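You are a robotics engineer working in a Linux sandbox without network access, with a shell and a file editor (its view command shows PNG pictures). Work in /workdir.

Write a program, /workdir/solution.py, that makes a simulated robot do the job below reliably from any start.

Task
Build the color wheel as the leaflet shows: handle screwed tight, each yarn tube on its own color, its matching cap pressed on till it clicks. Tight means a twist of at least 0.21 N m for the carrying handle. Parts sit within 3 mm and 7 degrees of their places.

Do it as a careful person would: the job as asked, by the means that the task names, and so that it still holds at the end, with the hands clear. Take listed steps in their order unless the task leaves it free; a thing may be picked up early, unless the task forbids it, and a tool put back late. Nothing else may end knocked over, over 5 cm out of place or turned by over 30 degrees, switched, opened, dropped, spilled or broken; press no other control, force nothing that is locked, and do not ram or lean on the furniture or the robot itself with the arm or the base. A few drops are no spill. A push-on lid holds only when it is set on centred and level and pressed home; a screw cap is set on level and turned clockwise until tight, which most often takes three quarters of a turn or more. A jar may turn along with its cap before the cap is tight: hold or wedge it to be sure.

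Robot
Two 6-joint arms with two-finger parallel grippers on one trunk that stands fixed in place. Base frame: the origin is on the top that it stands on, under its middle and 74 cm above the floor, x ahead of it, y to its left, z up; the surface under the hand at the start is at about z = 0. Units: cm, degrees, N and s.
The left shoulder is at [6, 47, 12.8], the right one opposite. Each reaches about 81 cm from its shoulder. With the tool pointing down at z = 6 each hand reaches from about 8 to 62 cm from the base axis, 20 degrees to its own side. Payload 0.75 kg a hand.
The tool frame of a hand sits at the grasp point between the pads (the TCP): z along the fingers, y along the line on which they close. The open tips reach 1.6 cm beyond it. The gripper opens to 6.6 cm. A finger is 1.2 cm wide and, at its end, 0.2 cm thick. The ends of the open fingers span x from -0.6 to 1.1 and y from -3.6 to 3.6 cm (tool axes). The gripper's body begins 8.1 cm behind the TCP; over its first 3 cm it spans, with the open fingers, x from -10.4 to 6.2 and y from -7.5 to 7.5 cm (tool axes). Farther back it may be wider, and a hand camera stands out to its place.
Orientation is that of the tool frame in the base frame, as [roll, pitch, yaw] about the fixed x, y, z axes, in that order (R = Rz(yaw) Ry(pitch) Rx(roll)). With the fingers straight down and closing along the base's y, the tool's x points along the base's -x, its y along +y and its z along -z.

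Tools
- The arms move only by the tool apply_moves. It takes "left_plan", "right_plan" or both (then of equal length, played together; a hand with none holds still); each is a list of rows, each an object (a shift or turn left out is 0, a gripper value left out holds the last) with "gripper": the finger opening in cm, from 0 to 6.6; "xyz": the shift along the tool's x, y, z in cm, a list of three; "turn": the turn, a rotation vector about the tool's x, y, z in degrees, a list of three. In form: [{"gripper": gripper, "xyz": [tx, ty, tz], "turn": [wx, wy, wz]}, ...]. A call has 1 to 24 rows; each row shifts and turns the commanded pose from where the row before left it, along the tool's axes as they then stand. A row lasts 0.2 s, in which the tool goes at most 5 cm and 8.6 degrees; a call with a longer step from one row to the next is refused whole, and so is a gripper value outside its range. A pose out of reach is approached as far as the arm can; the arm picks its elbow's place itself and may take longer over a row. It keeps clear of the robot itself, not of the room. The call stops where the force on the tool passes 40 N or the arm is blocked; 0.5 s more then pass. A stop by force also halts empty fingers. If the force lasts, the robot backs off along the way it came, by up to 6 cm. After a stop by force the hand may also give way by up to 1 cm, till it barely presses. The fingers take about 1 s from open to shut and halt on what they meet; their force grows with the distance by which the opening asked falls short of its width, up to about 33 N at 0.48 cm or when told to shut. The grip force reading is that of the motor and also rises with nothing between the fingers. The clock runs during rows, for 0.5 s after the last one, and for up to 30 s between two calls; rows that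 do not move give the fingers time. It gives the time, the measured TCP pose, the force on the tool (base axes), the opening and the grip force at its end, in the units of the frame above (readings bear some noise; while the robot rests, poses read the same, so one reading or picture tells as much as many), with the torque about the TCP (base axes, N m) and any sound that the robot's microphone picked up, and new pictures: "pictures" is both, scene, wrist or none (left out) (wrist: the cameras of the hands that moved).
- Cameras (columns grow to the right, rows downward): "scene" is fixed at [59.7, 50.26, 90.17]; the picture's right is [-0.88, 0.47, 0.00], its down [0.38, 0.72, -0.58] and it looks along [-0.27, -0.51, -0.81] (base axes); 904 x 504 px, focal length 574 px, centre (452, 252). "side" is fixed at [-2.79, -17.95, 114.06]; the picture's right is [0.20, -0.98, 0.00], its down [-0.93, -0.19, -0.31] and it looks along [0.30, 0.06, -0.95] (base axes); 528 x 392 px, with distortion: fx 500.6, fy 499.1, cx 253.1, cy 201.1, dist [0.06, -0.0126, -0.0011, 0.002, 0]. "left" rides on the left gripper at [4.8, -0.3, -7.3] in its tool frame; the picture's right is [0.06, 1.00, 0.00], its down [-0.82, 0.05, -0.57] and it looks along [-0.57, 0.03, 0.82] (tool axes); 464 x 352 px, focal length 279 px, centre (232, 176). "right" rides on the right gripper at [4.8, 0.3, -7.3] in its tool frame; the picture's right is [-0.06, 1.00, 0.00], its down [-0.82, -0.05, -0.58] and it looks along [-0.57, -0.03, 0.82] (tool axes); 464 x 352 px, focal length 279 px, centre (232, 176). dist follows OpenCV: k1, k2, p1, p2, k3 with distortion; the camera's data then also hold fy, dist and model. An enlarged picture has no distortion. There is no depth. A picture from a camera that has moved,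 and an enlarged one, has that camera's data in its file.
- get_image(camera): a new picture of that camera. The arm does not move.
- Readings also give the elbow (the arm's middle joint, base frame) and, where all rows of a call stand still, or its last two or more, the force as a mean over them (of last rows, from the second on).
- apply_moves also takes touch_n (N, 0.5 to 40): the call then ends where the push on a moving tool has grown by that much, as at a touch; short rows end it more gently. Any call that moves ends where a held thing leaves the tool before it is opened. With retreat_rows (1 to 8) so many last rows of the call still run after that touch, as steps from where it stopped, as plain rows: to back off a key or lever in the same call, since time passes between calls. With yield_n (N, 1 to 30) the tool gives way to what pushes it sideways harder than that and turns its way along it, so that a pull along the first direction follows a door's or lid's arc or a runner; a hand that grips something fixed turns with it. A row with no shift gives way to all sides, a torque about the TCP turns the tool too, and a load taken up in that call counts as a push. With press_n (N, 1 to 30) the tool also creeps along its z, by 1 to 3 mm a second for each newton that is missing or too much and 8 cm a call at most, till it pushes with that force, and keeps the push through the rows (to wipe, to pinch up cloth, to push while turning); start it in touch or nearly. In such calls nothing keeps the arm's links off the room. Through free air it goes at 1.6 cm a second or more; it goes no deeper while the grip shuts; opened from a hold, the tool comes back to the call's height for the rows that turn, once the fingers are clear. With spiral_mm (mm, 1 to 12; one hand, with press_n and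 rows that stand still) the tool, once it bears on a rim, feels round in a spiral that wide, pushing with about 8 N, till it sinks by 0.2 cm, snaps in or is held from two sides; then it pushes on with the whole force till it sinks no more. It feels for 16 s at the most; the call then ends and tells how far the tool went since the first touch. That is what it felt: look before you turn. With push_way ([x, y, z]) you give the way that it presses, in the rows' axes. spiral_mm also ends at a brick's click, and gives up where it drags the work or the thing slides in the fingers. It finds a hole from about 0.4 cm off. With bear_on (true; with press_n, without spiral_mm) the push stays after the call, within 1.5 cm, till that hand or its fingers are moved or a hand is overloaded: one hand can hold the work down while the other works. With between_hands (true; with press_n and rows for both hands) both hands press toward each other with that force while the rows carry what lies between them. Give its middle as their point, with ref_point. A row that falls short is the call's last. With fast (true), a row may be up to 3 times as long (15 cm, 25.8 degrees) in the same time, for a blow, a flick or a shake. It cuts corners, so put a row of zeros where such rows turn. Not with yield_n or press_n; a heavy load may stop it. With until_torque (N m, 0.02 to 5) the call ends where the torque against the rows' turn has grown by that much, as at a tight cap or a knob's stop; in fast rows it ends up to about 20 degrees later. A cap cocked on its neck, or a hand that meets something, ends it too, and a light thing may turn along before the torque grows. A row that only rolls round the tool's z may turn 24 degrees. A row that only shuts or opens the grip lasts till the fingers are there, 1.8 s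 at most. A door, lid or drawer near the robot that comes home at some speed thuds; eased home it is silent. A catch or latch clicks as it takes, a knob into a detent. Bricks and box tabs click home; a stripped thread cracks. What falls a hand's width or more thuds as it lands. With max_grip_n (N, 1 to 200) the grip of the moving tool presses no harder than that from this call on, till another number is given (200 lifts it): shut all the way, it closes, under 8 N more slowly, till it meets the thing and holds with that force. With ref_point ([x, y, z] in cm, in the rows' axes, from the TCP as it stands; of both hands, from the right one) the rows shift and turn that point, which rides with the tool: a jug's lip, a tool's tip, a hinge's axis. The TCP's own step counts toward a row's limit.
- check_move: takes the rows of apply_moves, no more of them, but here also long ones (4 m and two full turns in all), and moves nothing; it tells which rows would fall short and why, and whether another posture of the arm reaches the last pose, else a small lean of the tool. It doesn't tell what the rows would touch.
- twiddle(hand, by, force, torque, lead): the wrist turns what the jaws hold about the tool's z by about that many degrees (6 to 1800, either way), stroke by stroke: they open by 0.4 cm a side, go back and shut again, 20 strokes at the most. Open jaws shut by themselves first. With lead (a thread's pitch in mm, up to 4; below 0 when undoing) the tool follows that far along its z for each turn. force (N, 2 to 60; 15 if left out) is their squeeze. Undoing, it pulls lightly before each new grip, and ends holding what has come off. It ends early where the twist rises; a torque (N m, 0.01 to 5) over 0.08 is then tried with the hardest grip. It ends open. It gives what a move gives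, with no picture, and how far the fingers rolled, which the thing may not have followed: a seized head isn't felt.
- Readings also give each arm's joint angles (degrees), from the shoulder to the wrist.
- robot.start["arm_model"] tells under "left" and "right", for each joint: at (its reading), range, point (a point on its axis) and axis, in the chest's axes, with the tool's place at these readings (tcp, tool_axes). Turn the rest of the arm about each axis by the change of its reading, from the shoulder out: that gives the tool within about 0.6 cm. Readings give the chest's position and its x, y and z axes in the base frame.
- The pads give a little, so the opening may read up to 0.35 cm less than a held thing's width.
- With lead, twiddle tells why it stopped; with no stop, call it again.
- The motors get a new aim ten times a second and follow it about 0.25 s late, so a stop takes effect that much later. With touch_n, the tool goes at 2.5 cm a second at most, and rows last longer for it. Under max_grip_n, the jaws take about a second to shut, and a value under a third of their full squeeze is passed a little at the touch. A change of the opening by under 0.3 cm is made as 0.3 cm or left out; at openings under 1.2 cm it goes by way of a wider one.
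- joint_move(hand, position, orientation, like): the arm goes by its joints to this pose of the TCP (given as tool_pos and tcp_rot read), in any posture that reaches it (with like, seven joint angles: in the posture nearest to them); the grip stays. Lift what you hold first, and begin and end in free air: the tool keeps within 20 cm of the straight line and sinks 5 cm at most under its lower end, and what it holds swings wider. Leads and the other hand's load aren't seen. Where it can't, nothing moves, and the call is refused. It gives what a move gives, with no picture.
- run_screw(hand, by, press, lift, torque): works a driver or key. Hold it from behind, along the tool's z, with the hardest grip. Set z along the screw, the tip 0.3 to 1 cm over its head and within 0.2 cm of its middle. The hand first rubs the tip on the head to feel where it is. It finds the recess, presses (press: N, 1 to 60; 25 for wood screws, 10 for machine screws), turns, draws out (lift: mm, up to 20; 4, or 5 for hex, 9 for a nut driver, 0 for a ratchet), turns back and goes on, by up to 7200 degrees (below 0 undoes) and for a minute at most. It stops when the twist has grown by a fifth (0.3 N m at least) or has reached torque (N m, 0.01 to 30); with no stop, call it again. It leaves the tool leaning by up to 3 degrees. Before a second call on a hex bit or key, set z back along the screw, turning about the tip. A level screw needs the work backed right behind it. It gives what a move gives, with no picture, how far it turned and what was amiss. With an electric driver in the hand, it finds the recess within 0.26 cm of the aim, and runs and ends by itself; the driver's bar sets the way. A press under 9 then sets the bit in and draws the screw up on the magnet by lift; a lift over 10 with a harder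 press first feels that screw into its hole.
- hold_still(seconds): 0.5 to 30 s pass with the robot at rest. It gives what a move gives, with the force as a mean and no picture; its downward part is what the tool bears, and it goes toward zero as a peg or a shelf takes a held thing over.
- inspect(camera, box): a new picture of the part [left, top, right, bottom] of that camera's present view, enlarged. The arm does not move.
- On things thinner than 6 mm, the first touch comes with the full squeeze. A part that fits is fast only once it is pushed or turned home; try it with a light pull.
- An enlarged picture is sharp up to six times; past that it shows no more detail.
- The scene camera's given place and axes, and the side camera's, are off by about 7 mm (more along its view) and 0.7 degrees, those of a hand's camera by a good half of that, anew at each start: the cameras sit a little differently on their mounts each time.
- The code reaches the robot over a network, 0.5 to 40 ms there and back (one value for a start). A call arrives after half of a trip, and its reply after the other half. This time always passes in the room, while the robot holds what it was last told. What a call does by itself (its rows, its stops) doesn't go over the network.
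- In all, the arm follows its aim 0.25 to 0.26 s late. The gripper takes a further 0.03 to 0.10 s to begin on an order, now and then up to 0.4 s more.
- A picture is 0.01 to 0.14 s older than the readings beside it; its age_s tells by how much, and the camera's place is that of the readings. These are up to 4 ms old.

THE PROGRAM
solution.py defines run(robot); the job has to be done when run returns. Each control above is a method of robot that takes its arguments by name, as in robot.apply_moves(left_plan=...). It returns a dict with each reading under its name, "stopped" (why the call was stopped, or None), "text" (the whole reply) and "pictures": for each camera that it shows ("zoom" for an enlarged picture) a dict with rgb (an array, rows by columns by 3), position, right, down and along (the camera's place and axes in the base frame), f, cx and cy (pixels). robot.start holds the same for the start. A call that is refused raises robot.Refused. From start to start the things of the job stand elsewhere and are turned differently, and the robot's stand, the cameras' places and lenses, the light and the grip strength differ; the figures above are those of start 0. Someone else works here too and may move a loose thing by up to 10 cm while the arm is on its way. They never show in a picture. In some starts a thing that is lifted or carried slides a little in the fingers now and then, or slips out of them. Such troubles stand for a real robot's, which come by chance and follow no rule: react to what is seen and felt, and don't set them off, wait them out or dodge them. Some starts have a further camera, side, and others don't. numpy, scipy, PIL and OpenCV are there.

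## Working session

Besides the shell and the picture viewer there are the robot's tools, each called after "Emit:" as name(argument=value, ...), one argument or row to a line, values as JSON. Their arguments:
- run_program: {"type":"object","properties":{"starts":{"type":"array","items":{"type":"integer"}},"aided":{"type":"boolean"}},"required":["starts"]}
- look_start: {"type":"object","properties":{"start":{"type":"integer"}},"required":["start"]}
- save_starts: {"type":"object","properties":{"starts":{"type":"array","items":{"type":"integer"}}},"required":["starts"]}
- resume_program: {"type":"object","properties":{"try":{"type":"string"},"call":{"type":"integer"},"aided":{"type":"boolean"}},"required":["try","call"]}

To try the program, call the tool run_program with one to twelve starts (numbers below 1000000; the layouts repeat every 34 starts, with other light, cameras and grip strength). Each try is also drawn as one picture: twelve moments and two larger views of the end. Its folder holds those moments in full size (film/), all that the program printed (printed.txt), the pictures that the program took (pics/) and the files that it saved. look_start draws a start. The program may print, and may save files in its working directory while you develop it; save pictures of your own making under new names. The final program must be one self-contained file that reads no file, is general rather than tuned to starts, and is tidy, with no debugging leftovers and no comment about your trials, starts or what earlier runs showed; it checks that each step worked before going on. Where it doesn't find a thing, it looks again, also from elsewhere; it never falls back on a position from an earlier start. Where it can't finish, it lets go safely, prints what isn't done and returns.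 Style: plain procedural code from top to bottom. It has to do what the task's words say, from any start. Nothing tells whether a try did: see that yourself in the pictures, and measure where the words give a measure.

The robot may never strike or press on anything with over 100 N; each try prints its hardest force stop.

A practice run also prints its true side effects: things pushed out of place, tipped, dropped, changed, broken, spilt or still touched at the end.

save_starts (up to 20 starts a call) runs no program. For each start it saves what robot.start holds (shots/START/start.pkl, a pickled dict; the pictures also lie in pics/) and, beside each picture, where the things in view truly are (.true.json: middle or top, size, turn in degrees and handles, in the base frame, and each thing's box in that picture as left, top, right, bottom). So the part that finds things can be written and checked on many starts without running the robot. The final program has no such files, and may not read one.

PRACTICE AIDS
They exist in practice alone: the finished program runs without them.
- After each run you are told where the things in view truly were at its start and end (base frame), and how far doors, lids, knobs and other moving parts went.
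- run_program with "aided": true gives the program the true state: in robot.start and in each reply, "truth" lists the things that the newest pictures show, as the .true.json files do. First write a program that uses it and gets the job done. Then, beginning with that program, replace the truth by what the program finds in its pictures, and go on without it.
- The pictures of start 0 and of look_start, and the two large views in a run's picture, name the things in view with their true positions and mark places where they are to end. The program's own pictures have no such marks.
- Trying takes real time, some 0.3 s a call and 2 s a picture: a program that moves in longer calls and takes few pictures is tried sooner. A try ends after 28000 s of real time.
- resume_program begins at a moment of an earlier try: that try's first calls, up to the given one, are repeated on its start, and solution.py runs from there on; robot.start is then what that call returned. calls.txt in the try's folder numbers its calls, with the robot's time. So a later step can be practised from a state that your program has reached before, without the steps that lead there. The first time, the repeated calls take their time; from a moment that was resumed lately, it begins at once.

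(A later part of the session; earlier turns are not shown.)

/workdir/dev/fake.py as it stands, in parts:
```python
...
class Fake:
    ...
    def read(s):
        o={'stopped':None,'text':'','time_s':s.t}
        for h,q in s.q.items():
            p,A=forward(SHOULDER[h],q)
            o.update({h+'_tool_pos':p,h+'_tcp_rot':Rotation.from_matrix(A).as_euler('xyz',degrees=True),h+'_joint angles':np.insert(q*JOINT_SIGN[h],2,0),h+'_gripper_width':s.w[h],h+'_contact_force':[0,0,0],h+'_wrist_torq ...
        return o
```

```bash
cd /workdir/src; cat 40_wheel.py; sed -n 1,102p 50_parts.py; cat ../dev/build.py
```

```text
# ---------------------------------------------------------------- the wheel base
#
# The wheel's pose is its middle (x, y) and the heading of its red sector.

WHEEL_RADIUS, WHEEL_TOP, RING_CIRCLE, STUD_TOP = 10.5, 1.0, 6.2, 8.5


def wheel_pattern():
    """Points on the sectors' edges, with the outward normal and the sector's number."""
    rows = []
    for k in range(6):
        for angle in np.linspace(-26, 26, 14):
            rows.append([*10.27 * direction(angle - 60 * k), *direction(angle - 60 * k), k])
        for angle in np.linspace(-22, 22, 6):
            rows.append([*3.59 * direction(angle - 60 * k), *-direction(angle - 60 * k), k])
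        for side in (-1, 1):
            line = rot_z(side * 28.75 - 60 * k)
            rows += [[*r * line[:, 0], *side * line[:, 1], k] for r in np.linspace(4, 9.9, 10)]
    rows = np.array(rows)
    return rows[:, :3], rows[:, 3:6], rows[:, 6].astype(int)


SECTOR_POINTS, SECTOR_NORMALS, SECTOR_NUMBERS = wheel_pattern()


def on_wheel(wheel, points, z=WHEEL_TOP):
    return np.asarray(points) @ rot_z(wheel[2]).T + at_height(wheel, z)


def spot_wheel(view, around, half):
    """The wheel's rough pose from the run of its colors, and the share of it that showed."""
    cell = 0.35
    grid = level_grid(around, half + WHEEL_RADIUS, cell, WHEEL_TOP)
    labels = sample(color_labels(view), project(view, grid), nearest=True, outside=-1)
    phase = np.where(labels >= 0, np.exp(1j * np.radians(60 * labels)), 0)
    disc = level_grid((0, 0), WHEEL_RADIUS, cell, 0)
    r = np.hypot(disc[..., 0], disc[..., 1])
    template = np.exp(1j * np.arctan2(disc[..., 1], disc[..., 0])) * ((r > 3.6) & (r < 10.3))
    match = fftconvolve(phase, template[::-1, ::-1], 'same') / np.abs(template).sum()
    best = np.unravel_index(np.abs(match).argmax(), match.shape)
    return np.array([*grid[best][:2], np.degrees(np.angle(match[best]))]), abs(match[best])


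def sector_edges(view, wheel, reach):
    """Sector edges found near where the pose puts them: pattern points, pixels and normals."""
    outward = SECTOR_NORMALS @ rot_z(wheel[2]).T
    pixels, normals = image_normals(view, on_wheel(wheel, SECTOR_POINTS), np.cross(outward, UP), outward)
    whiteness = cv2.GaussianBlur(view.rgb.min(2).astype(np.float32), (0, 0), 0.6)
    found, rise = strongest_rise(whiteness, pixels, normals, reach)
    inside = sample(color_labels(view), found - 2.5 * normals, nearest=True, outside=-1)
    good = in_picture(view, found, 4) & (rise > 10) & (inside == SECTOR_NUMBERS)
    return SECTOR_POINTS[good], found[good], normals[good]


def edge_misses(view, wheel, edges):
    points, found, normals = edges
    return ((project(view, on_wheel(wheel, points)) - found) * normals).sum(1)


def match_pattern(view, around):
    """Sector edges and the wheel's rough pose in a view whose own pose is still uncertain."""
    wheel, share = spot_wheel(view, around, 12)
    if share < 0.3:
        return None
    for reach in (10, 6, 3, 2):
        edges = sector_edges(view, wheel, reach)
        if len(edges[0]) < 90:
            return None
        fit = least_squares(lambda x: edge_misses(moved_view(view, x), wheel, edges), np.zeros(6),
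                            loss='cauchy', f_scale=reach / 8, max_nfev=12)
        view = moved_view(view, fit.x)
    return (edges, wheel) if np.median(np.abs(fit.fun)) < 0.6 else None


def solve_calibration(arms, sightings, wheel):
    """Fit both arms' errors and the wheel's pose to all sightings; gives each one's median miss."""
    size = len(ERROR_SPREAD)

    def misses(x):
        errors = {arm.name: x[k * size:(k + 1) * size] * ERROR_SPREAD for k, arm in enumerate(arms)}
        for view, _ in sightings:
            apply_calibration(view, errors[view.hand])
        return [edge_misses(view, x[-3:], edges) for view, edges in sightings]

    def residuals(x):
        return np.concatenate([np.concatenate(misses(x)) / 0.9, x[:-3]])

    x = np.concatenate([arm.error / ERROR_SPREAD for arm in arms] + [wheel])
    x = least_squares(residuals, x, max_nfev=8).x
    x = least_squares(residuals, x, loss='soft_l1', f_scale=1.0, max_nfev=12).x
    for k, arm in enumerate(arms):
        arm.error = x[k * size:(k + 1) * size] * ERROR_SPREAD
        update_pose(arm)
    return x[-3:], [np.median(np.abs(m)) for m in misses(x)]


def telling_postures(arm, wheel, count, allowed):
    """Postures that look at the wheel and together tell most about the arm's errors."""
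    rng = np.random.default_rng(0)
    middle = at_height(wheel, WHEEL_TOP)
    marks = middle + 10 * np.array([direction(a) for a in range(0, 360, 60)])
    options = []
    for _ in range(4000):
        gaze = rot_z(rng.uniform(-180, 180)) @ rot_y(180 + rng.uniform(0, 45)) @ rot_z(rng.uniform(-180, 180))
        axes = gaze @ rot_y(35)
        place = middle - 2 * gaze[:, 0] - rng.uniform(24, 34) * gaze[:, 2]
        q = joints_for(arm, place - axes @ CAMERA_PLACE[arm.name], axes)
        if comfortable(q) and abs(q[5]) < 150 and allowed(q):
            options.append(q)
            if len(options) == 70:
                break

    def seen(q, error):
        place, axes = hand_camera(arm.name, error, q + error[:6])
        local = (marks - place) @ axes
        return (280 * (1 + error[15]) * local[:, :2] / local[:, 2:]).ravel()

    slopes = [np.stack([seen(q, e) - seen(q, 0 * e) for e in np.diag(ERROR_SPREAD)], 1) / 0.4 for q in options]
    known, chosen = np.eye(len(ERROR_SPREAD)), []
    while options and len(chosen) < count:
        best = int(np.argmax([np.linalg.slogdet(known + s.T @ s)[1] for s in slopes]))
        slope = slopes.pop(best)
        known += slope.T @ slope
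        chosen.append(options.pop(best))
    return sorted(chosen, key=lambda q: q[5])



# ---------------------------------------------------------------- the parts and their poses
#
# A part's z axis points up when it is in place; the plate's x axis points at one of its holes.
# Shapes are coaxial cylinders: radius, lower end, upper end.

BODY = {'tube': [(1.25, -4.75, 4.75)], 'cap': [(1.55, -0.8, 0.8)], 'spacer': [(1.5, -2.1, 2.1)],
        'handle': [(1.3, -3.3, 1.6), (1.6, 1.6, 3.3)], 'plate': [(9.4, -1.0, -0.4), (1.6, -0.4, 1.0)]}
VISIBLE = {**BODY, 'spacer': [(1.47, -2.07, 2.07)], 'tube': [(1.08, -4.35, 3.98)], 'cap': [(1.545, -0.8, 0.68)],
           'handle': [(1.3, -3.3, 1.35), (1.57, 1.95, 3.2)]}
HOLE_RADIUS, PLATE_APOTHEM, PLATE_FACE = 1.305, 8.33, -0.4
FINGER_OUTLINE = np.array([[x, y, z] for z, xs, ys in ((1.75, (-0.35, 0.9), (0.0, 0.35)),
                                                       (-3, (-2.1, 2.2), (0.35, 2.7)),
                                                       (-5, (-2.95, 2.95), (0.5, 3.2))) for x in xs for y in ys])


def new_part(kind, color, p=None, axes=None):
    """A part; while it is lost it has no pose but a last place. Shunned are the grasps that have failed on it."""
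    return Record(kind=kind, color=color, name=kind if color is None else f'{color} {kind}', p=p, axes=axes,
                  done=False, fastened=False, oriented=False, mendings=0, last=None, shunned=[], false_leads=[])


def axes_along(up):
    return turn_onto(UP, unit(up))


def circle(radius, z, angles):
    """Points, tangents and outward directions round a circle."""
    a = np.radians(angles)
    outward = np.stack([np.cos(a), np.sin(a), 0 * a], 1)
    return radius * outward + z * UP, np.cross(UP, outward), outward


def cylinder_edges(radius, low, high, eye):
    """Edges of a cylinder as seen from eye: points, tangents, outward ways and whether on the outline."""
    apart = math.hypot(eye[0], eye[1])
    half = math.degrees(math.acos(radius / apart)) if apart > radius else 0
    angles = np.arange(-177, 180, 6.)
    side_seen = np.abs(angles) < half
    pieces = []
    for z, sign in ((low, -1), (high, 1)):
        face_seen = (eye[2] - z) * sign > 0
        points, tangents, outward = circle(radius, z, heading(eye) + angles)
        keep = side_seen | face_seen
        pieces.append([x[keep] for x in (points, tangents, outward + sign * UP, side_seen ^ face_seen)])
    heights = np.arange(low + 0.15, high - 0.1, 0.25)[:, None]
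    for side in (-half, half) if half > 20 else ():
        outward = direction(heading(eye) + side) + 0 * heights
        pieces.append([radius * outward + heights * UP, UP + 0 * heights, outward, heights[:, 0] < np.inf])
    return pieces


def plate_edges(eye):
    pieces = []
    for k in range(6):
        middle = RING_CIRCLE * direction(60 * k)
        points, tangents, outward = circle(HOLE_RADIUS, PLATE_FACE, np.arange(0, 360, 15.))
        pieces.append([points + middle, tangents, -outward, outward @ (eye - middle) > 0])
        along = np.linspace(-3.8, 3.8, 12)[:, None]
        out, way = direction(60 * k) + 0 * along, direction(60 * k + 90) + 0 * along
        pieces.append([PLATE_APOTHEM * out + along * way + PLATE_FACE * UP, way, out, out @ eye < PLATE_APOTHEM + 3])
    points, tangents, outward = circle(*BODY['plate'][1][::2], np.arange(0, 360, 10.))
    return pieces + [[points, tangents, outward, points[:, 0] > np.inf]]


def cylinder_gaps(local, radius, low, high):
    """Signed distance of points (in a cylinder's own frame) from its surface."""
    side = np.hypot(local[..., 0], local[..., 1]) - radius
    end = np.abs(local[..., 2] - (low + high) / 2) - (high - low) / 2
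    return np.hypot(np.maximum(side, 0), np.maximum(end, 0)) + np.minimum(np.maximum(side, end), 0)


def sight_blocked(eye, points, radius, low, high):
    """Whether the lines from eye to the points pass through a cylinder; all in its own frame."""
    d = points - eye
    a = np.maximum((d[..., :2] ** 2).sum(-1), 1e-9)
    nearest = -(d[..., :2] @ eye[:2]) / a
    depth = np.sqrt(np.maximum(nearest ** 2 - (eye[:2] @ eye[:2] - radius ** 2) / a, 0))
    climb = np.where(np.abs(d[..., 2]) < 1e-9, 1e-9, d[..., 2])
    ends = (low - eye[2]) / climb, (high - eye[2]) / climb
    enter = np.maximum(np.maximum(nearest - depth, np.minimum(*ends)), 0)
    return enter < np.minimum(np.minimum(nearest + depth, np.maximum(*ends)), 1)


def hidden_by(part, eye, points, grow=0.0, shapes=BODY):
    eye, points = (eye - part.p) @ part.axes, (points - part.p) @ part.axes
    return np.any([sight_blocked(eye, points, r + grow, low - grow, high + grow)
                   for r, low, high in shapes[part.kind]], 0)


def open_area(view):
    """The pixels that the camera's own fingers leave free."""
    if view.free is None:
        view.free = np.ones(view.rgb.shape[:2], np.uint8)
        for side in (-1, 1) if view.hand else ():
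            corners = (FINGER_OUTLINE + [0, view.width / 2 - 0.08, 0]) * [1, side, 1]
            pixels = project(view, view.tool[0] + corners @ view.tool[1].T)
            cv2.fillConvexPoly(view.free, cv2.convexHull(np.round(pixels).astype(np.int32)), 0)
    return view.free


import glob,sys,json
def source():
    return '\n\n\n'.join(open(f).read().strip('\n') for f in sorted(glob.glob('/workdir/src/*.py')))+'\n'
if __name__=='__main__':
    open('/workdir/dev/lib.py','w').write(source())
    if len(sys.argv)>1:
        if sys.argv[1]=='final': open('/workdir/solution.py','w').write(source())
        else:
            json.dump(eval('dict('+sys.argv[1]+')'),open('/workdir/dev/cfg.json','w'))
            open('/workdir/solution.py','w').write(source()+open('/workdir/dev/tail.py').read())
```

```bash
cd /workdir/dev; python build.py final; python lint.py; cd ..; python -c "import ast;ast.parse(open('solution.py').read())"; grep -n -E "open\(|pickle|truth|CFG|import " solution.py; wc -l solution.py; md5sum solution.py; cp solution.py dev/final_v1.py
```

```text
unused run
long []
blank []
8:import itertools
9:import math
10:import re
11:from types import SimpleNamespace as Record
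13:import cv2
14:import numpy as np
15:from scipy.optimize import least_squares
16:from scipy.signal import fftconvolve
17:from scipy.spatial.distance import cdist
18:from scipy.spatial.transform import Rotation
2444 solution.py
50158038ea4feb4386d4053c0d8cbad0  solution.py
```

Emit:
run_program(
  starts=[1040,1041,1042,1043,1044,1045,1046,1047,1048,1049,1051,1052],
)

```text
start 1040: the program ran to its end; ended at 1142 s after 899 calls; force stops 0; side effects: none; picture: runs/052_start1040/film.png
truly, at the start (base frame, cm): color wheel base middle [28.4, -11.8, 4.3], turned 90.0 degrees; long spacer middle [45.0, -39.1, 2.9], turned -66.0 degrees; tube guide plate middle [33.9, -43.9, 2.6], turned -87.0 degrees; red yarn tube middle [22.4, 14.9, 5.6], turned -42.0 degrees; orange yarn tube middle [28.9, 18.3, 5.6], turned -146.0 degrees; yellow yarn tube middle [24.3, 40.5, 1.2], turned -179.0 degrees; green yarn tube middle [51.6, 18.5, 1.2], turned -74.0 degrees; blue yarn tube middle [12.5, 10.0, 1.2], turned -91.0 degrees; purple yarn tube middle [45.2, 1.2, 1.2], turned -3.0 degrees; carrying handle middle [20.3, -37.6, 2.2], turned -90.0 degrees; red tube cap middle [31.0, 5.1, 1.3], turned -47.0 degrees; orange tube cap middle [42.3, 33.3, 1.6], turned -98.0 degrees; yellow tube cap middle [31.4, 34.5, 1.4], turned 14.0 degrees; green tube cap middle [28.5, 11.4, 1.6], turned 35.0 degrees; blue tube cap middle [18.9, 34.8, 1.2], turned -164.0 degrees; purple tube cap middle [25.1, 29.6, 1.6], turned 75.0 degrees
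truly, at the end (base frame, cm): color wheel base middle [28.4, -11.8, 4.3], turned 90.0 degrees; long spacer middle [28.4, -11.8, 3.1], turned -65.0 degrees; tube guide plate middle [28.4, -11.8, 6.2], turned -90.0 degrees; red yarn tube middle [22.3, -11.8, 5.8], turned -31.0 degrees; orange yarn tube middle [25.4, -6.4, 5.8], turned -145.0 degrees; yellow yarn tube middle [31.6, -6.5, 5.8], turned -175.0 degrees; green yarn tube middle [34.6, -11.8, 5.8], turned 90.0 degrees; blue yarn tube middle [31.5, -17.1, 5.8], turned -131.0 degrees; purple yarn tube middle [25.3, -17.1, 5.8], turned -120.0 degrees; carrying handle middle [28.4, -11.8, 10.5], turned -18.0 degrees; red tube cap middle [22.3, -11.8, 10.0], turned -138.0 degrees; orange tube cap middle [25.4, -6.4, 10.0], turned 127.0 degrees; yellow tube cap middle [31.6, -6.5, 10.0], turned -163.0 degrees; green tube cap middle [34.6, -11.8, 10.0], turned 169.0 degrees; blue tube cap middle [31.5, -17.1, 10.0], turned 49.0 degrees; purple tube cap middle [25.3, -17.1, 10.0], turned 0.0 degrees
purple tube: the right arm was stopped: stopped in row 4 (right hand): the held thing left the tool; the commanded pose is now the measured one
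The color wheel is built.

start 1041: the program ran to its end; ended at 1208 s after 935 calls; force stops 0; side effects: none; picture: runs/052_start1041/film.png
truly, at the start (base frame, cm): color wheel base middle [26.2, -9.2, 4.3], turned -81.0 degrees; long spacer middle [26.0, -26.6, 1.5], turned 4.0 degrees; tube guide plate middle [35.6, -48.9, 2.6], turned 75.0 degrees; red yarn tube middle [26.9, 7.2, 5.6], turned 160.0 degrees; orange yarn tube middle [20.5, 20.1, 5.6], turned 167.0 degrees; yellow yarn tube middle [30.7, 29.8, 5.6], turned 75.0 degrees; green yarn tube middle [28.0, 41.1, 1.2], turned 179.0 degrees; blue yarn tube middle [44.9, 32.1, 5.6], turned -179.0 degrees; purple yarn tube middle [38.5, 40.3, 1.2], turned 177.0 degrees; carrying handle middle [34.7, -29.8, 2.2], turned 150.0 degrees; red tube cap middle [25.7, 12.1, 1.6], turned 74.0 degrees; orange tube cap middle [43.8, 7.3, 1.6], turned -156.0 degrees; yellow tube cap middle [47.8, 14.6, 1.3], turned 58.0 degrees; green tube cap middle [18.9, 33.6, 1.2], turned 70.0 degrees; blue tube cap middle [23.3, 27.5, 1.6], turned -90.0 degrees; purple tube cap middle [26.5, 22.1, 1.6], turned 44.0 degrees
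truly, at the end (base frame, cm): color wheel base middle [26.2, -9.2, 4.3], turned -81.0 degrees; long spacer middle [26.3, -9.2, 3.1], turned -165.0 degrees; tube guide plate middle [26.2, -9.2, 6.2], turned 99.0 degrees; red yarn tube middle [32.4, -8.2, 5.8], turned 99.0 degrees; orange yarn tube middle [30.2, -14.0, 5.8], turned -11.0 degrees; yellow yarn tube middle [24.0, -14.9, 5.8], turned -56.0 degrees; green yarn tube middle [20.1, -10.2, 5.8], turned -121.0 degrees; blue yarn tube middle [22.3, -4.3, 5.8], turned 164.0 degrees; purple yarn tube middle [28.4, -3.4, 5.8], turned -136.0 degrees; carrying handle middle [26.2, -9.2, 10.5], turned 102.0 degrees; red tube cap middle [32.4, -8.2, 10.0], turned -128.0 degrees; orange tube cap middle [30.2, -14.0, 10.0], turned -123.0 degrees; yellow tube cap middle [24.0, -14.9, 10.0], turned 80.0 degrees; green tube cap middle [20.1, -10.2, 10.0], turned -69.0 degrees; blue tube cap middle [22.3, -4.3, 10.0], turned -61.0 degrees; purple tube cap middle [28.4, -3.4, 10.0], turned 14.0 degrees
orange cap: the orange cap is not where it was
The color wheel is built.

start 1042: the program ran to its end; ended at 1264 s after 976 calls; force stops 0; side effects: none; picture: runs/052_start1042/film.png
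truly, at the start (base frame, cm): color wheel base middle [27.7, -13.5, 4.3], turned -2.0 degrees; long spacer middle [21.5, -29.8, 2.9], turned 171.0 degrees; tube guide plate middle [36.1, -49.4, 2.6], turned -80.0 degrees; red yarn tube middle [21.0, 0.4, 1.3], turned -3.0 degrees; orange yarn tube middle [30.6, 23.4, 5.6], turned 90.0 degrees; yellow yarn tube middle [49.0, 40.2, 1.2], turned 161.0 degrees; green yarn tube middle [51.7, 33.6, 1.3], turned 96.0 degrees; blue yarn tube middle [33.2, -0.5, 1.7], turned -174.0 degrees; purple yarn tube middle [40.1, 6.9, 5.6], turned 48.0 degrees; carrying handle middle [31.2, -33.4, 2.3], turned 83.0 degrees; red tube cap middle [20.1, 9.3, 1.6], turned -14.0 degrees; orange tube cap middle [39.8, 31.4, 1.6], turned -150.0 degrees; yellow tube cap middle [32.0, 32.9, 1.6], turned 140.0 degrees; green tube cap middle [32.2, 10.5, 1.6], turned -28.0 degrees; blue tube cap middle [20.1, 30.8, 1.6], turned 53.0 degrees; purple tube cap middle [21.2, 24.9, 1.6], turned -70.0 degrees
truly, at the end (base frame, cm): color wheel base middle [27.7, -13.5, 4.3], turned -2.0 degrees; long spacer middle [27.7, -13.5, 3.1], turned 142.0 degrees; tube guide plate middle [27.7, -13.6, 6.2], turned -62.0 degrees; red yarn tube middle [27.9, -7.3, 5.8], turned -149.0 degrees; orange yarn tube middle [33.1, -10.6, 5.8], turned -21.0 degrees; yellow yarn tube middle [33.0, -16.8, 5.8], turned -172.0 degrees; green yarn tube middle [27.5, -19.7, 5.8], turned -172.0 degrees; blue yarn tube middle [22.2, -16.4, 5.8], turned -79.0 degrees; purple yarn tube middle [22.4, -10.3, 5.8], turned 46.0 degrees; carrying handle middle [27.7, -13.5, 10.5], turned -130.0 degrees; red tube cap middle [27.9, -7.3, 10.0], turned -178.0 degrees; orange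 tube cap middle [33.1, -10.6, 10.0], turned 151.0 degrees; yellow tube cap middle [33.0, -16.8, 10.0], turned 1.0 degrees; green tube cap middle [27.5, -19.7, 10.0], turned 32.0 degrees; blue tube cap middle [22.2, -16.4, 10.0], turned -36.0 degrees; purple tube cap middle [22.4, -10.3, 10.0], turned 139.0 degrees
red tube: the red tube has turned in the fingers
red tube: the red tube has turned in the fingers
The color wheel is built.

start 1043: the program ran to its end; ended at 1018 s after 789 calls; force stops 0; side effects: none; picture: runs/052_start1043/film.png
truly, at the start (base frame, cm): color wheel base middle [29.2, -2.4, 4.3], turned 17.0 degrees; long spacer middle [41.8, -24.9, 2.9], turned 122.0 degrees; tube guide plate middle [24.8, -38.7, 2.1], turned 50.0 degrees; red yarn tube middle [30.9, 35.2, 5.6], turned 99.0 degrees; orange yarn tube middle [35.4, 18.6, 5.6], turned -2.0 degrees; yellow yarn tube middle [53.6, 42.7, 1.2], turned -90.0 degrees; green yarn tube middle [25.3, 22.0, 5.6], turned -70.0 degrees; blue yarn tube middle [38.4, 41.5, 5.6], turned -127.0 degrees; purple yarn tube middle [32.5, 29.9, 5.6], turned 95.0 degrees; carrying handle middle [42.2, -37.7, 2.3], turned -177.0 degrees; red tube cap middle [24.5, 15.3, 1.4], turned 96.0 degrees; orange tube cap middle [29.5, 43.5, 1.6], turned 47.0 degrees; yellow tube cap middle [32.0, 23.8, 1.6], turned -122.0 degrees; green tube cap middle [20.1, 24.9, 1.6], turned -179.0 degrees; blue tube cap middle [23.2, 41.8, 1.6], turned 149.0 degrees; purple tube cap middle [24.8, 34.5, 1.6], turned -176.0 degrees
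truly, at the end (base frame, cm): color wheel base middle [29.2, -2.4, 4.3], turned 17.0 degrees; long spacer middle [29.3, -2.4, 3.1], turned 121.0 degrees; tube guide plate middle [29.2, -2.4, 6.2], turned 77.0 degrees; red yarn tube middle [27.4, 3.5, 5.8], turned 83.0 degrees; orange yarn tube middle [33.5, 2.0, 5.8], turned 58.0 degrees; yellow yarn tube middle [35.3, -3.8, 5.8], turned 126.0 degrees; green yarn tube middle [31.0, -8.3, 5.8], turned -72.0 degrees; blue yarn tube middle [25.0, -6.9, 5.8], turned 61.0 degrees; purple yarn tube middle [23.2, -1.0, 5.8], turned 110.0 degrees; carrying handle middle [29.2, -2.4, 10.5], turned -106.0 degrees; red tube cap middle [27.4, 3.5, 10.0], turned 160.0 degrees; orange tube cap middle [33.5, 2.0, 10.0], turned 79.0 degrees; yellow tube cap middle [35.3, -3.8, 10.0], turned 28.0 degrees; green tube cap middle [31.0, -8.3, 10.0], turned -18.0 degrees; blue tube cap middle [25.0, -6.9, 10.0], turned -30.0 degrees; purple tube cap middle [23.2, -1.0, 10.0], turned -160.0 degrees
handle: the right arm was stopped: stopped in row 4 (right hand): the held thing left the tool; the commanded pose is now the measured one
The color wheel is built.

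start 1044: the program ran to its end; ended at 1155 s after 903 calls; force stops 0; side effects: none; picture: runs/052_start1044/film.png
truly, at the start (base frame, cm): color wheel base middle [32.8, -8.3, 4.3], turned 97.0 degrees; long spacer middle [16.3, -24.7, 1.5], turned -91.0 degrees; tube guide plate middle [40.4, -43.9, 2.3], turned -23.0 degrees; red yarn tube middle [37.8, 38.4, 5.6], turned -144.0 degrees; orange yarn tube middle [13.8, 13.7, 1.3], turned 92.0 degrees; yellow yarn tube middle [26.0, 38.7, 5.6], turned 28.0 degrees; green yarn tube middle [30.7, 27.5, 5.6], turned 136.0 degrees; blue yarn tube middle [29.1, 43.8, 1.3], turned -178.0 degrees; purple yarn tube middle [43.2, 38.4, 5.6], turned -95.0 degrees; carrying handle middle [45.7, -24.2, 2.2], turned 7.0 degrees; red tube cap middle [46.6, 16.0, 1.6], turned 72.0 degrees; orange tube cap middle [24.7, 21.4, 1.6], turned -1.0 degrees; yellow tube cap middle [21.8, 11.3, 1.6], turned 7.0 degrees; green tube cap middle [20.0, 31.7, 1.6], turned -23.0 degrees; blue tube cap middle [20.3, 37.1, 1.6], turned 113.0 degrees; purple tube cap middle [32.0, 17.1, 1.6], turned -79.0 degrees
truly, at the end (base frame, cm): color wheel base middle [32.8, -8.3, 4.3], turned 97.0 degrees; long spacer middle [32.8, -8.3, 3.1], turned -106.0 degrees; tube guide plate middle [32.8, -8.3, 6.2], turned 38.0 degrees; red yarn tube middle [26.7, -9.1, 5.8], turned -176.0 degrees; orange yarn tube middle [29.0, -3.4, 5.8], turned 67.0 degrees; yellow yarn tube middle [35.1, -2.6, 5.8], turned -15.0 degrees; green yarn tube middle [38.9, -7.4, 5.8], turned 15.0 degrees; blue yarn tube middle [36.5, -13.1, 5.8], turned -128.0 degrees; purple yarn tube middle [30.5, -14.0, 5.8], turned 125.0 degrees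; carrying handle middle [32.8, -8.3, 10.5], turned -116.0 degrees; red tube cap middle [26.7, -9.1, 10.0], turned 52.0 degrees; orange tube cap middle [29.0, -3.4, 10.0], turned -162.0 degrees; yellow tube cap middle [35.1, -2.6, 10.0], turned -7.0 degrees; green tube cap middle [38.9, -7.4, 10.0], turned -102.0 degrees; blue tube cap middle [36.5, -13.1, 10.0], turned 10.0 degrees; purple tube cap middle [30.5, -14.0, 10.0], turned 164.0 degrees
The color wheel is built.

start 1045: the program ran to its end; ended at 919 s after 749 calls; force stops 0; side effects: none; picture: runs/052_start1045/film.png
truly, at the start (base frame, cm): color wheel base middle [23.6, 6.3, 4.3], turned 179.0 degrees; long spacer middle [21.9, -27.7, 2.9], turned -100.0 degrees; tube guide plate middle [32.6, -33.1, 2.6], turned -95.0 degrees; red yarn tube middle [40.8, 47.3, 5.6], turned 0.0 degrees; orange yarn tube middle [38.9, 21.5, 5.6], turned -120.0 degrees; yellow yarn tube middle [31.1, 23.2, 5.6], turned -154.0 degrees; green yarn tube middle [25.5, 48.0, 5.6], turned -60.0 degrees; blue yarn tube middle [24.7, 32.0, 5.6], turned -32.0 degrees; purple yarn tube middle [24.1, 53.9, 1.3], turned 176.0 degrees; carrying handle middle [30.5, -19.8, 2.3], turned -126.0 degrees; red tube cap middle [47.6, 30.6, 1.3], turned 161.0 degrees; orange tube cap middle [28.7, 39.7, 1.6], turned 179.0 degrees; yellow tube cap middle [22.1, 22.0, 1.6], turned -114.0 degrees; green tube cap middle [22.6, 38.3, 1.6], turned 153.0 degrees; blue tube cap middle [34.0, 48.4, 1.6], turned 29.0 degrees; purple tube cap middle [29.5, 35.0, 1.6], turned -90.0 degrees
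truly, at the end (base frame, cm): color wheel base middle [23.6, 6.3, 4.3], turned 179.0 degrees; long spacer middle [23.5, 6.3, 3.1], turned -55.0 degrees; tube guide plate middle [23.6, 6.3, 6.2], turned -121.0 degrees; red yarn tube middle [23.5, 0.1, 5.8], turned -60.0 degrees; orange yarn tube middle [18.2, 3.3, 5.8], turned -89.0 degrees; yellow yarn tube middle [18.3, 9.4, 5.8], turned -110.0 degrees; green yarn tube middle [23.7, 12.5, 5.8], turned -119.0 degrees; blue yarn tube middle [28.9, 9.3, 5.8], turned 13.0 degrees; purple yarn tube middle [28.9, 3.1, 5.8], turned -145.0 degrees; carrying handle middle [23.6, 6.3, 10.5], turned 24.0 degrees; red tube cap middle [23.5, 0.1, 10.0], turned 105.0 degrees; orange tube cap middle [18.2, 3.3, 10.0], turned -135.0 degrees; yellow tube cap middle [18.3, 9.4, 10.0], turned -102.0 degrees; green tube cap middle [23.7, 12.5, 10.0], turned 123.0 degrees; blue tube cap middle [28.9, 9.3, 10.0], turned 59.0 degrees; purple tube cap middle [28.9, 3.1, 10.0], turned -75.0 degrees
The color wheel is built.

start 1046: the program ran to its end; ended at 1118 s after 881 calls; force stops 0; side effects: none; picture: runs/052_start1046/film.png
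truly, at the start (base frame, cm): color wheel base middle [35.5, -12.2, 4.3], turned -169.0 degrees; long spacer middle [21.5, -44.5, 2.9], turned -129.0 degrees; tube guide plate middle [39.7, -49.4, 2.4], turned 162.0 degrees; red yarn tube middle [31.0, 12.3, 5.6], turned 137.0 degrees; orange yarn tube middle [36.4, 0.4, 1.9], turned 13.0 degrees; yellow yarn tube middle [30.3, 24.9, 5.6], turned 51.0 degrees; green yarn tube middle [20.5, 26.1, 5.6], turned 153.0 degrees; blue yarn tube middle [36.8, 20.0, 5.6], turned -90.0 degrees; purple yarn tube middle [29.1, 17.7, 5.6], turned 73.0 degrees; carrying handle middle [31.6, -33.1, 2.3], turned -105.0 degrees; red tube cap middle [27.1, 5.0, 1.3], turned 137.0 degrees; orange tube cap middle [30.7, 33.3, 1.6], turned 143.0 degrees; yellow tube cap middle [22.2, 33.1, 1.6], turned 76.0 degrees; green tube cap middle [43.9, 33.1, 1.6], turned -116.0 degrees; blue tube cap middle [36.6, 32.9, 1.6], turned -26.0 degrees; purple tube cap middle [43.4, 7.7, 1.6], turned -94.0 degrees
truly, at the end (base frame, cm): color wheel base middle [35.5, -12.2, 4.3], turned -169.0 degrees; tube guide plate middle [35.5, -12.2, 6.2], turned -170.0 degrees; red yarn tube middle [36.6, -18.3, 5.8], turned 112.0 degrees; orange yarn tube middle [30.7, -16.2, 5.8], turned 112.0 degrees; yellow yarn tube middle [29.6, -10.1, 5.8], turned 36.0 degrees; green yarn tube middle [34.3, -6.1, 5.8], turned 168.0 degrees; blue yarn tube middle [40.2, -8.2, 5.8], turned -166.0 degrees; purple yarn tube middle [41.3, -14.3, 5.8], turned -35.0 degrees; carrying handle middle [35.5, -12.2, 10.5], turned -105.0 degrees; red tube cap middle [36.6, -18.3, 10.0], turned 105.0 degrees; orange tube cap middle [30.7, -16.2, 10.0], turned 36.0 degrees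; yellow tube cap middle [29.6, -10.1, 10.0], turned -90.0 degrees; green tube cap middle [34.4, -6.1, 10.0], turned -58.0 degrees; blue tube cap middle [40.2, -8.2, 10.0], turned -59.0 degrees; purple tube cap middle [41.3, -14.3, 10.0], turned -150.0 degrees; wheel parts board middle [33.5, -43.3, 0.8], turned -87.0 degrees
The color wheel is built.

start 1047: the program ran to its end; ended at 1148 s after 891 calls; force stops 0; side effects: none; picture: runs/052_start1047/film.png
truly, at the start (base frame, cm): color wheel base middle [30.7, -6.8, 4.3], turned 88.0 degrees; long spacer middle [19.4, -24.9, 2.9], turned 122.0 degrees; tube guide plate middle [33.0, -44.9, 2.6], turned 25.0 degrees; red yarn tube middle [23.3, 13.5, 5.6], turned 76.0 degrees; orange yarn tube middle [45.5, 13.3, 5.6], turned 48.0 degrees; yellow yarn tube middle [43.7, 38.9, 5.6], turned -38.0 degrees; green yarn tube middle [27.6, 6.1, 1.8], turned -169.0 degrees; blue yarn tube middle [34.2, 4.6, 2.0], turned -15.0 degrees; purple yarn tube middle [32.6, 37.2, 5.6], turned -8.0 degrees; carrying handle middle [44.9, -26.1, 2.2], turned -40.0 degrees; red tube cap middle [24.4, 19.0, 1.6], turned 110.0 degrees; orange tube cap middle [37.3, 38.7, 1.6], turned -74.0 degrees; yellow tube cap middle [22.1, 38.1, 1.6], turned -124.0 degrees; green tube cap middle [30.3, 21.5, 1.6], turned -106.0 degrees; blue tube cap middle [20.8, 30.4, 1.6], turned -87.0 degrees; purple tube cap middle [32.8, 27.3, 1.6], turned -57.0 degrees
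truly, at the end (base frame, cm): color wheel base middle [30.7, -6.8, 4.3], turned 88.0 degrees; long spacer middle [30.7, -6.7, 3.1], turned 92.0 degrees; tube guide plate middle [30.8, -6.8, 6.2], turned 29.0 degrees; red yarn tube middle [24.6, -6.6, 5.8], turned 91.0 degrees; orange yarn tube middle [27.8, -1.4, 5.8], turned 69.0 degrees; yellow yarn tube middle [34.0, -1.6, 5.8], turned -98.0 degrees; green yarn tube middle [36.9, -7.0, 5.8], turned 39.0 degrees; blue yarn tube middle [33.6, -12.3, 5.8], turned -141.0 degrees; purple yarn tube middle [27.5, -12.1, 5.8], turned -168.0 degrees; carrying handle middle [30.7, -6.8, 10.5], turned -85.0 degrees; red tube cap middle [24.6, -6.6, 10.0], turned -42.0 degrees; orange tube cap middle [27.8, -1.4, 10.0], turned -46.0 degrees; yellow tube cap middle [34.0, -1.6, 10.0], turned 30.0 degrees; green tube cap middle [36.9, -7.0, 10.0], turned 165.0 degrees; blue tube cap middle [33.6, -12.3, 10.0], turned 135.0 degrees; purple tube cap middle [27.5, -12.1, 10.0], turned -175.0 degrees
green cap: there is no way to take the green cap
The color wheel is built.

start 1048: the program ran to its end; ended at 1034 s after 824 calls; force stops 0; side effects: none; picture: runs/052_start1048/film.png
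truly, at the start (base frame, cm): color wheel base middle [31.4, -9.8, 4.3], turned -93.0 degrees; long spacer middle [31.9, -24.0, 1.5], turned -175.0 degrees; tube guide plate middle [37.5, -47.4, 2.6], turned 11.0 degrees; red yarn tube middle [50.1, 7.6, 4.3], turned -86.0 degrees; orange yarn tube middle [22.0, 26.0, 5.6], turned -28.0 degrees; yellow yarn tube middle [24.3, 15.3, 5.6], turned 100.0 degrees; green yarn tube middle [28.8, 16.9, 5.6], turned -12.0 degrees; blue yarn tube middle [38.5, 31.9, 5.6], turned 130.0 degrees; purple yarn tube middle [52.9, 19.7, 1.2], turned -90.0 degrees; carrying handle middle [22.1, -29.0, 2.2], turned -6.0 degrees; red tube cap middle [43.9, 32.9, 1.6], turned -13.0 degrees; orange tube cap middle [28.2, 22.5, 1.6], turned 90.0 degrees; yellow tube cap middle [29.3, 32.9, 1.6], turned 140.0 degrees; green tube cap middle [20.8, 7.2, 1.6], turned -48.0 degrees; blue tube cap middle [39.0, 6.7, 1.6], turned 155.0 degrees; purple tube cap middle [18.8, 19.3, 1.3], turned 132.0 degrees
truly, at the end (base frame, cm): color wheel base middle [31.4, -9.8, 4.3], turned -93.0 degrees; long spacer middle [31.4, -9.7, 3.1], turned -91.0 degrees; tube guide plate middle [31.4, -9.8, 6.2], turned 88.0 degrees; red yarn tube middle [50.1, 7.6, 4.3], turned -86.0 degrees; orange yarn tube middle [22.0, 26.0, 5.6], turned -28.0 degrees; yellow yarn tube middle [24.3, 15.3, 5.6], turned 100.0 degrees; green yarn tube middle [28.8, 16.9, 5.6], turned -12.0 degrees; blue yarn tube middle [38.5, 31.9, 5.6], turned 130.0 degrees; purple yarn tube middle [52.9, 19.7, 1.2], turned -90.0 degrees; carrying handle middle [-0.9, -8.4, 1.5], turned 128.0 degrees; red tube cap middle [43.9, 32.9, 1.6], turned -13.0 degrees; orange tube cap middle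 [28.2, 22.5, 1.6], turned 90.0 degrees; yellow tube cap middle [29.3, 32.9, 1.6], turned 140.0 degrees; green tube cap middle [20.8, 7.2, 1.6], turned -48.0 degrees; blue tube cap middle [39.0, 6.7, 1.6], turned 155.0 degrees; purple tube cap middle [18.8, 19.3, 1.3], turned 132.0 degrees
handle: the right arm was stopped: stopped in row 4 (right hand): the held thing left the tool; the commanded pose is now the measured one
handle: the handle is not where it was
handle: the handle is not where it was
handle: the handle is not where it was
handle: the handle is not where it was
handle: the handle is not where it was
handle: the handle is not where it was
handle: the handle is not where it was
handle: the handle is not where it was
spacer: the spacer is not where it was
handle: the handle is not where it was
handle: the handle is not where it was
handle: the handle is not where it was
handle: the handle is not where it was
handle: the handle is not where it was
handle: the handle is not to be found
handle: the handle is not where it was
handle: the handle is not where it was
handle: the handle is not where it was
handle: the handle is not where it was
handle: the handle is not to be found
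handle: the handle is not where it was
handle: the handle is not to be found
handle: the handle is not where it was
handle: the handle is not to be found
handle: the handle is not where it was
handle: the handle is not where it was
handle: the handle is not where it was
Stopped: gave up on the handle.
Not done: handle, red tube, orange tube, yellow tube, purple tube, blue tube, green tube, red cap, orange cap, yellow cap, purple cap, blue cap, green cap.

start 1049: the program ran to its end; ended at 1204 s after 971 calls; force stops 0; side effects: none; picture: runs/052_start1049/film.png
truly, at the start (base frame, cm): color wheel base middle [33.4, -10.7, 4.3], turned 1.0 degrees; long spacer middle [31.9, -29.6, 2.9], turned 20.0 degrees; tube guide plate middle [31.3, -47.1, 2.6], turned 146.0 degrees; red yarn tube middle [12.6, 22.2, 1.2], turned -89.0 degrees; orange yarn tube middle [42.2, 39.9, 1.2], turned -178.0 degrees; yellow yarn tube middle [27.8, 14.5, 5.6], turned 78.0 degrees; green yarn tube middle [46.3, 10.4, 5.6], turned 105.0 degrees; blue yarn tube middle [26.0, 8.1, 5.6], turned -167.0 degrees; purple yarn tube middle [46.3, 18.7, 5.6], turned -128.0 degrees; carrying handle middle [44.3, -29.0, 2.2], turned -22.0 degrees; red tube cap middle [26.5, 32.5, 1.6], turned -178.0 degrees; orange tube cap middle [32.4, 32.6, 1.6], turned 19.0 degrees; yellow tube cap middle [40.3, 7.2, 1.6], turned 176.0 degrees; green tube cap middle [32.7, 16.5, 1.6], turned 19.0 degrees; blue tube cap middle [27.9, 26.7, 1.6], turned -82.0 degrees; purple tube cap middle [31.4, 5.3, 1.3], turned -15.0 degrees
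truly, at the end (base frame, cm): color wheel base middle [33.4, -10.7, 4.3], turned 1.0 degrees; long spacer middle [33.4, -10.7, 3.1], turned 18.0 degrees; tube guide plate middle [33.4, -10.7, 6.2], turned -179.0 degrees; red yarn tube middle [33.3, -4.5, 5.8], turned -144.0 degrees; orange yarn tube middle [38.7, -7.6, 5.8], turned -14.0 degrees; yellow yarn tube middle [38.8, -13.7, 5.8], turned -31.0 degrees; green yarn tube middle [33.5, -16.9, 5.8], turned 21.0 degrees; blue yarn tube middle [28.1, -13.9, 5.8], turned 148.0 degrees; purple yarn tube middle [28.0, -7.7, 5.8], turned -130.0 degrees; carrying handle middle [33.4, -10.7, 10.5], turned 49.0 degrees; red tube cap middle [33.3, -4.5, 10.0], turned 1.0 degrees; orange tube cap middle [38.7, -7.6, 10.0], turned 149.0 degrees; yellow tube cap middle [38.8, -13.7, 10.0], turned 130.0 degrees; green tube cap middle [33.5, -16.9, 10.0], turned -75.0 degrees; blue tube cap middle [28.1, -13.9, 10.0], turned -167.0 degrees; purple tube cap middle [28.0, -7.7, 10.0], turned 59.0 degrees
blue cap: the blue cap is not where it was
The color wheel is built.

start 1051: the program ran to its end; ended at 1063 s after 832 calls; force stops 0; side effects: none; picture: runs/052_start1051/film.png
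truly, at the start (base frame, cm): color wheel base middle [19.5, -7.1, 4.3], turned -166.0 degrees; long spacer middle [27.2, -39.4, 2.9], turned 115.0 degrees; tube guide plate middle [39.5, -44.7, 2.5], turned -94.0 degrees; red yarn tube middle [31.0, 44.2, 1.2], turned -180.0 degrees; orange yarn tube middle [29.6, 13.2, 5.6], turned -140.0 degrees; yellow yarn tube middle [31.2, 20.4, 5.6], turned 175.0 degrees; green yarn tube middle [32.3, 5.8, 1.3], turned 6.0 degrees; blue yarn tube middle [15.0, 30.3, 1.3], turned 90.0 degrees; purple yarn tube middle [53.6, 37.2, 1.3], turned 88.0 degrees; carrying handle middle [45.3, -27.3, 2.3], turned -88.0 degrees; red tube cap middle [22.1, 37.3, 1.6], turned -66.0 degrees; orange tube cap middle [33.0, 33.7, 1.6], turned 129.0 degrees; yellow tube cap middle [38.0, 39.7, 1.3], turned -36.0 degrees; green tube cap middle [23.6, 22.6, 1.6], turned -37.0 degrees; blue tube cap middle [43.0, 12.3, 1.6], turned 29.0 degrees; purple tube cap middle [27.2, 30.6, 1.6], turned 77.0 degrees
truly, at the end (base frame, cm): color wheel base middle [19.5, -7.1, 4.3], turned -166.0 degrees; long spacer middle [19.4, -7.1, 3.1], turned 115.0 degrees; tube guide plate middle [19.5, -7.1, 6.2], turned -106.0 degrees; red yarn tube middle [21.0, -13.2, 5.8], turned 14.0 degrees; orange yarn tube middle [15.0, -11.5, 5.8], turned 108.0 degrees; yellow yarn tube middle [13.5, -5.4, 5.8], turned -162.0 degrees; green yarn tube middle [18.0, -1.1, 5.8], turned -122.0 degrees; blue yarn tube middle [23.9, -2.8, 5.8], turned -19.0 degrees; purple yarn tube middle [25.4, -8.8, 5.8], turned -179.0 degrees; carrying handle middle [19.5, -7.1, 10.5], turned 139.0 degrees; red tube cap middle [21.0, -13.2, 10.0], turned 83.0 degrees; orange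 tube cap middle [15.0, -11.5, 10.0], turned -150.0 degrees; yellow tube cap middle [13.5, -5.4, 10.0], turned -146.0 degrees; green tube cap middle [18.0, -1.1, 10.0], turned -22.0 degrees; blue tube cap middle [23.9, -2.8, 10.0], turned 147.0 degrees; purple tube cap middle [25.4, -8.8, 10.0], turned -93.0 degrees
The color wheel is built.

start 1052: the program ran to its end; ended at 1144 s after 899 calls; force stops 0; side effects: none; picture: runs/052_start1052/film.png
truly, at the start (base frame, cm): color wheel base middle [31.8, -5.1, 4.3], turned -89.0 degrees; long spacer middle [21.2, -29.2, 2.9], turned -124.0 degrees; tube guide plate middle [29.3, -46.0, 2.6], turned 178.0 degrees; red yarn tube middle [32.5, 35.0, 5.6], turned -106.0 degrees; orange yarn tube middle [36.8, 17.5, 5.6], turned -90.0 degrees; yellow yarn tube middle [45.7, 12.8, 5.6], turned 144.0 degrees; green yarn tube middle [43.0, 17.5, 5.6], turned -90.0 degrees; blue yarn tube middle [34.5, 45.5, 1.2], turned 0.0 degrees; purple yarn tube middle [46.6, 32.4, 5.6], turned 125.0 degrees; carrying handle middle [39.1, -24.9, 2.2], turned 71.0 degrees; red tube cap middle [43.9, 38.3, 1.6], turned -147.0 degrees; orange tube cap middle [25.1, 38.2, 1.6], turned 152.0 degrees; yellow tube cap middle [21.6, 12.9, 1.6], turned 112.0 degrees; green tube cap middle [35.5, 10.0, 1.3], turned -75.0 degrees; blue tube cap middle [18.9, 35.6, 1.3], turned -96.0 degrees; purple tube cap middle [24.4, 27.3, 1.6], turned -19.0 degrees
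truly, at the end (base frame, cm): color wheel base middle [31.7, -5.1, 4.3], turned -89.0 degrees; long spacer middle [31.7, -5.0, 3.1], turned -137.0 degrees; tube guide plate middle [31.7, -5.1, 6.2], turned -89.0 degrees; red yarn tube middle [37.9, -5.0, 5.8], turned 106.0 degrees; orange yarn tube middle [34.9, -10.4, 5.8], turned -157.0 degrees; yellow yarn tube middle [28.7, -10.5, 5.8], turned 84.0 degrees; green yarn tube middle [25.5, -5.2, 5.8], turned -74.0 degrees; blue yarn tube middle [28.5, 0.2, 5.8], turned 45.0 degrees; carrying handle middle [31.7, -5.1, 10.5], turned -89.0 degrees; red tube cap middle [37.9, -5.0, 10.0], turned -42.0 degrees; orange tube cap middle [34.9, -10.4, 10.0], turned 125.0 degrees; yellow tube cap middle [28.7, -10.5, 10.0], turned 98.0 degrees; green tube cap middle [25.5, -5.2, 10.0], turned 15.0 degrees; blue tube cap middle [28.5, 0.2, 10.0], turned -113.0 degrees; purple tube cap middle [34.7, 0.3, 10.0], turned 115.0 degrees; wheel parts board middle [33.3, -37.7, 0.8], turned -94.0 degrees
plate: the right arm was stopped: stopped in row 5 (right hand): the held thing left the tool; the commanded pose is now the measured one
blue tube: the left arm was stopped: stopped in row 4 (left hand): the held thing left the tool; the commanded pose is now the measured one
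The color wheel is built.
```

View /workdir/runs/052_start1048/film.png

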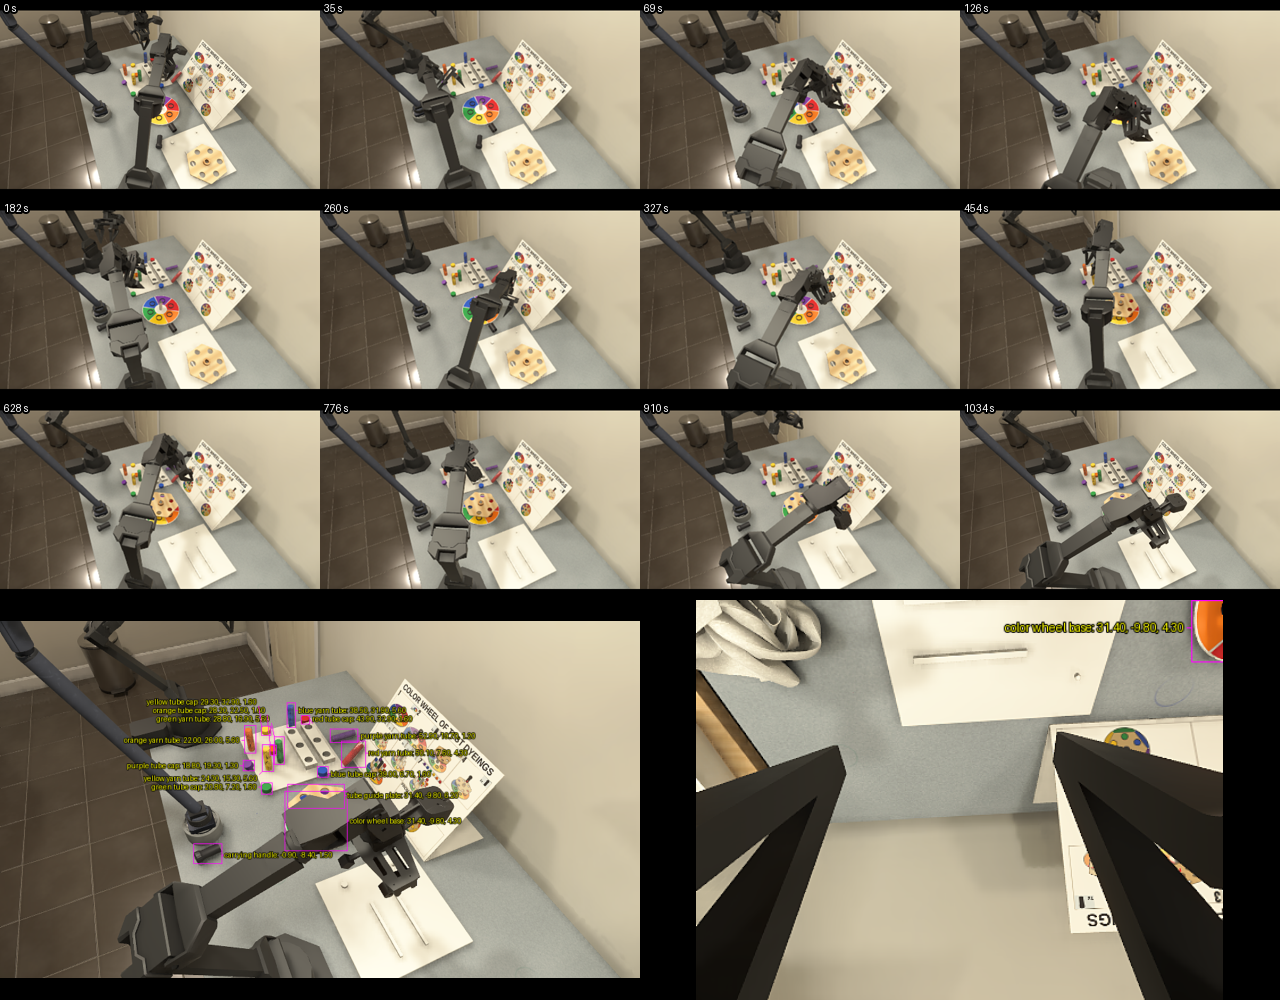

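```bash
cd /workdir/dev; sed -n 55,100p ../runs/052_start1048/calls.txt | paste - - - ; ls ../runs/052_start1048 ../runs/052_start1048/film; cat pn.py sh2.py
```

```text
55 65.7 s get_image	56 67.6 s apply_moves	57 67.6 s get_image
58 69.2 s apply_moves	59 69.2 s get_image	60 90.2 s apply_moves
61 90.2 s inspect	62 95.8 s apply_moves	63 95.8 s get_image
64 97.2 s apply_moves	65 97.3 s get_image	66 98.0 s apply_moves
67 98.9 s apply_moves	68 100.8 s apply_moves	69 103.6 s apply_moves
70 104.6 s apply_moves	71 105.9 s apply_moves	72 107.4 s apply_moves
73 110.4 s apply_moves	74 110.4 s get_image	75 112.0 s apply_moves
76 112.0 s get_image	77 113.3 s apply_moves	78 113.3 s get_image
79 115.1 s apply_moves	80 115.1 s get_image	81 118.3 s apply_moves
82 118.3 s inspect	83 121.3 s apply_moves	84 121.3 s get_image
85 123.1 s apply_moves	86 123.1 s get_image	87 124.5 s apply_moves
88 124.5 s get_image	89 126.4 s apply_moves	90 126.5 s get_image
91 128.8 s apply_moves	92 128.8 s inspect	93 131.0 s apply_moves
94 131.0 s get_image	95 132.4 s apply_moves	96 132.4 s get_image
97 134.4 s apply_moves	98 134.4 s get_image	99 137.4 s apply_moves
100 137.4 s get_image		
../runs/052_start1048:
calls.txt
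film
film.png
pics
printed.txt
solution.py

../runs/052_start1048/film:
00_0s.png
01_35s.png
02_69s.png
03_126s.png
04_182s.png
05_260s.png
06_327s.png
07_454s.png
08_628s.png
09_776s.png
10_910s.png
11_1034s.png
# pn.py RUN call... -> picture numbers by time
import sys,glob,json
run=glob.glob(f'/workdir/runs/{sys.argv[1]}*')[0]
C=[l.split() for l in open(run+'/calls.txt')]
shots=[c[0] for c in C if c[-1] in('get_image','inspect')]
P=sorted({int(f.split('/')[-1].split('_')[0]) for f in glob.glob(run+'/pics/*.png')}-{0})
m=dict(zip(shots,P)); print(*[m[c] for c in sys.argv[2:]])
import sys,glob,cv2,numpy as np, common as cm
run=glob.glob(f'/workdir/runs/{sys.argv[1]}*')[0]
ims=[]
for n in sys.argv[2:]:
    for f in sorted(glob.glob(f'{run}/pics/{int(n):03d}_*.png')):
        im=cv2.imread(f)[:,:,::-1]; im=cv2.resize(im,(464,352) if im.shape[1]<800 or 'zoom' in f else (464,259),interpolation=cv2.INTER_AREA).copy()
        cv2.putText(im,n,(5,20),0,0.6,(255,0,255),2); ims.append(im)
cm.save('s1.png',cm.sheet(ims,3))
```

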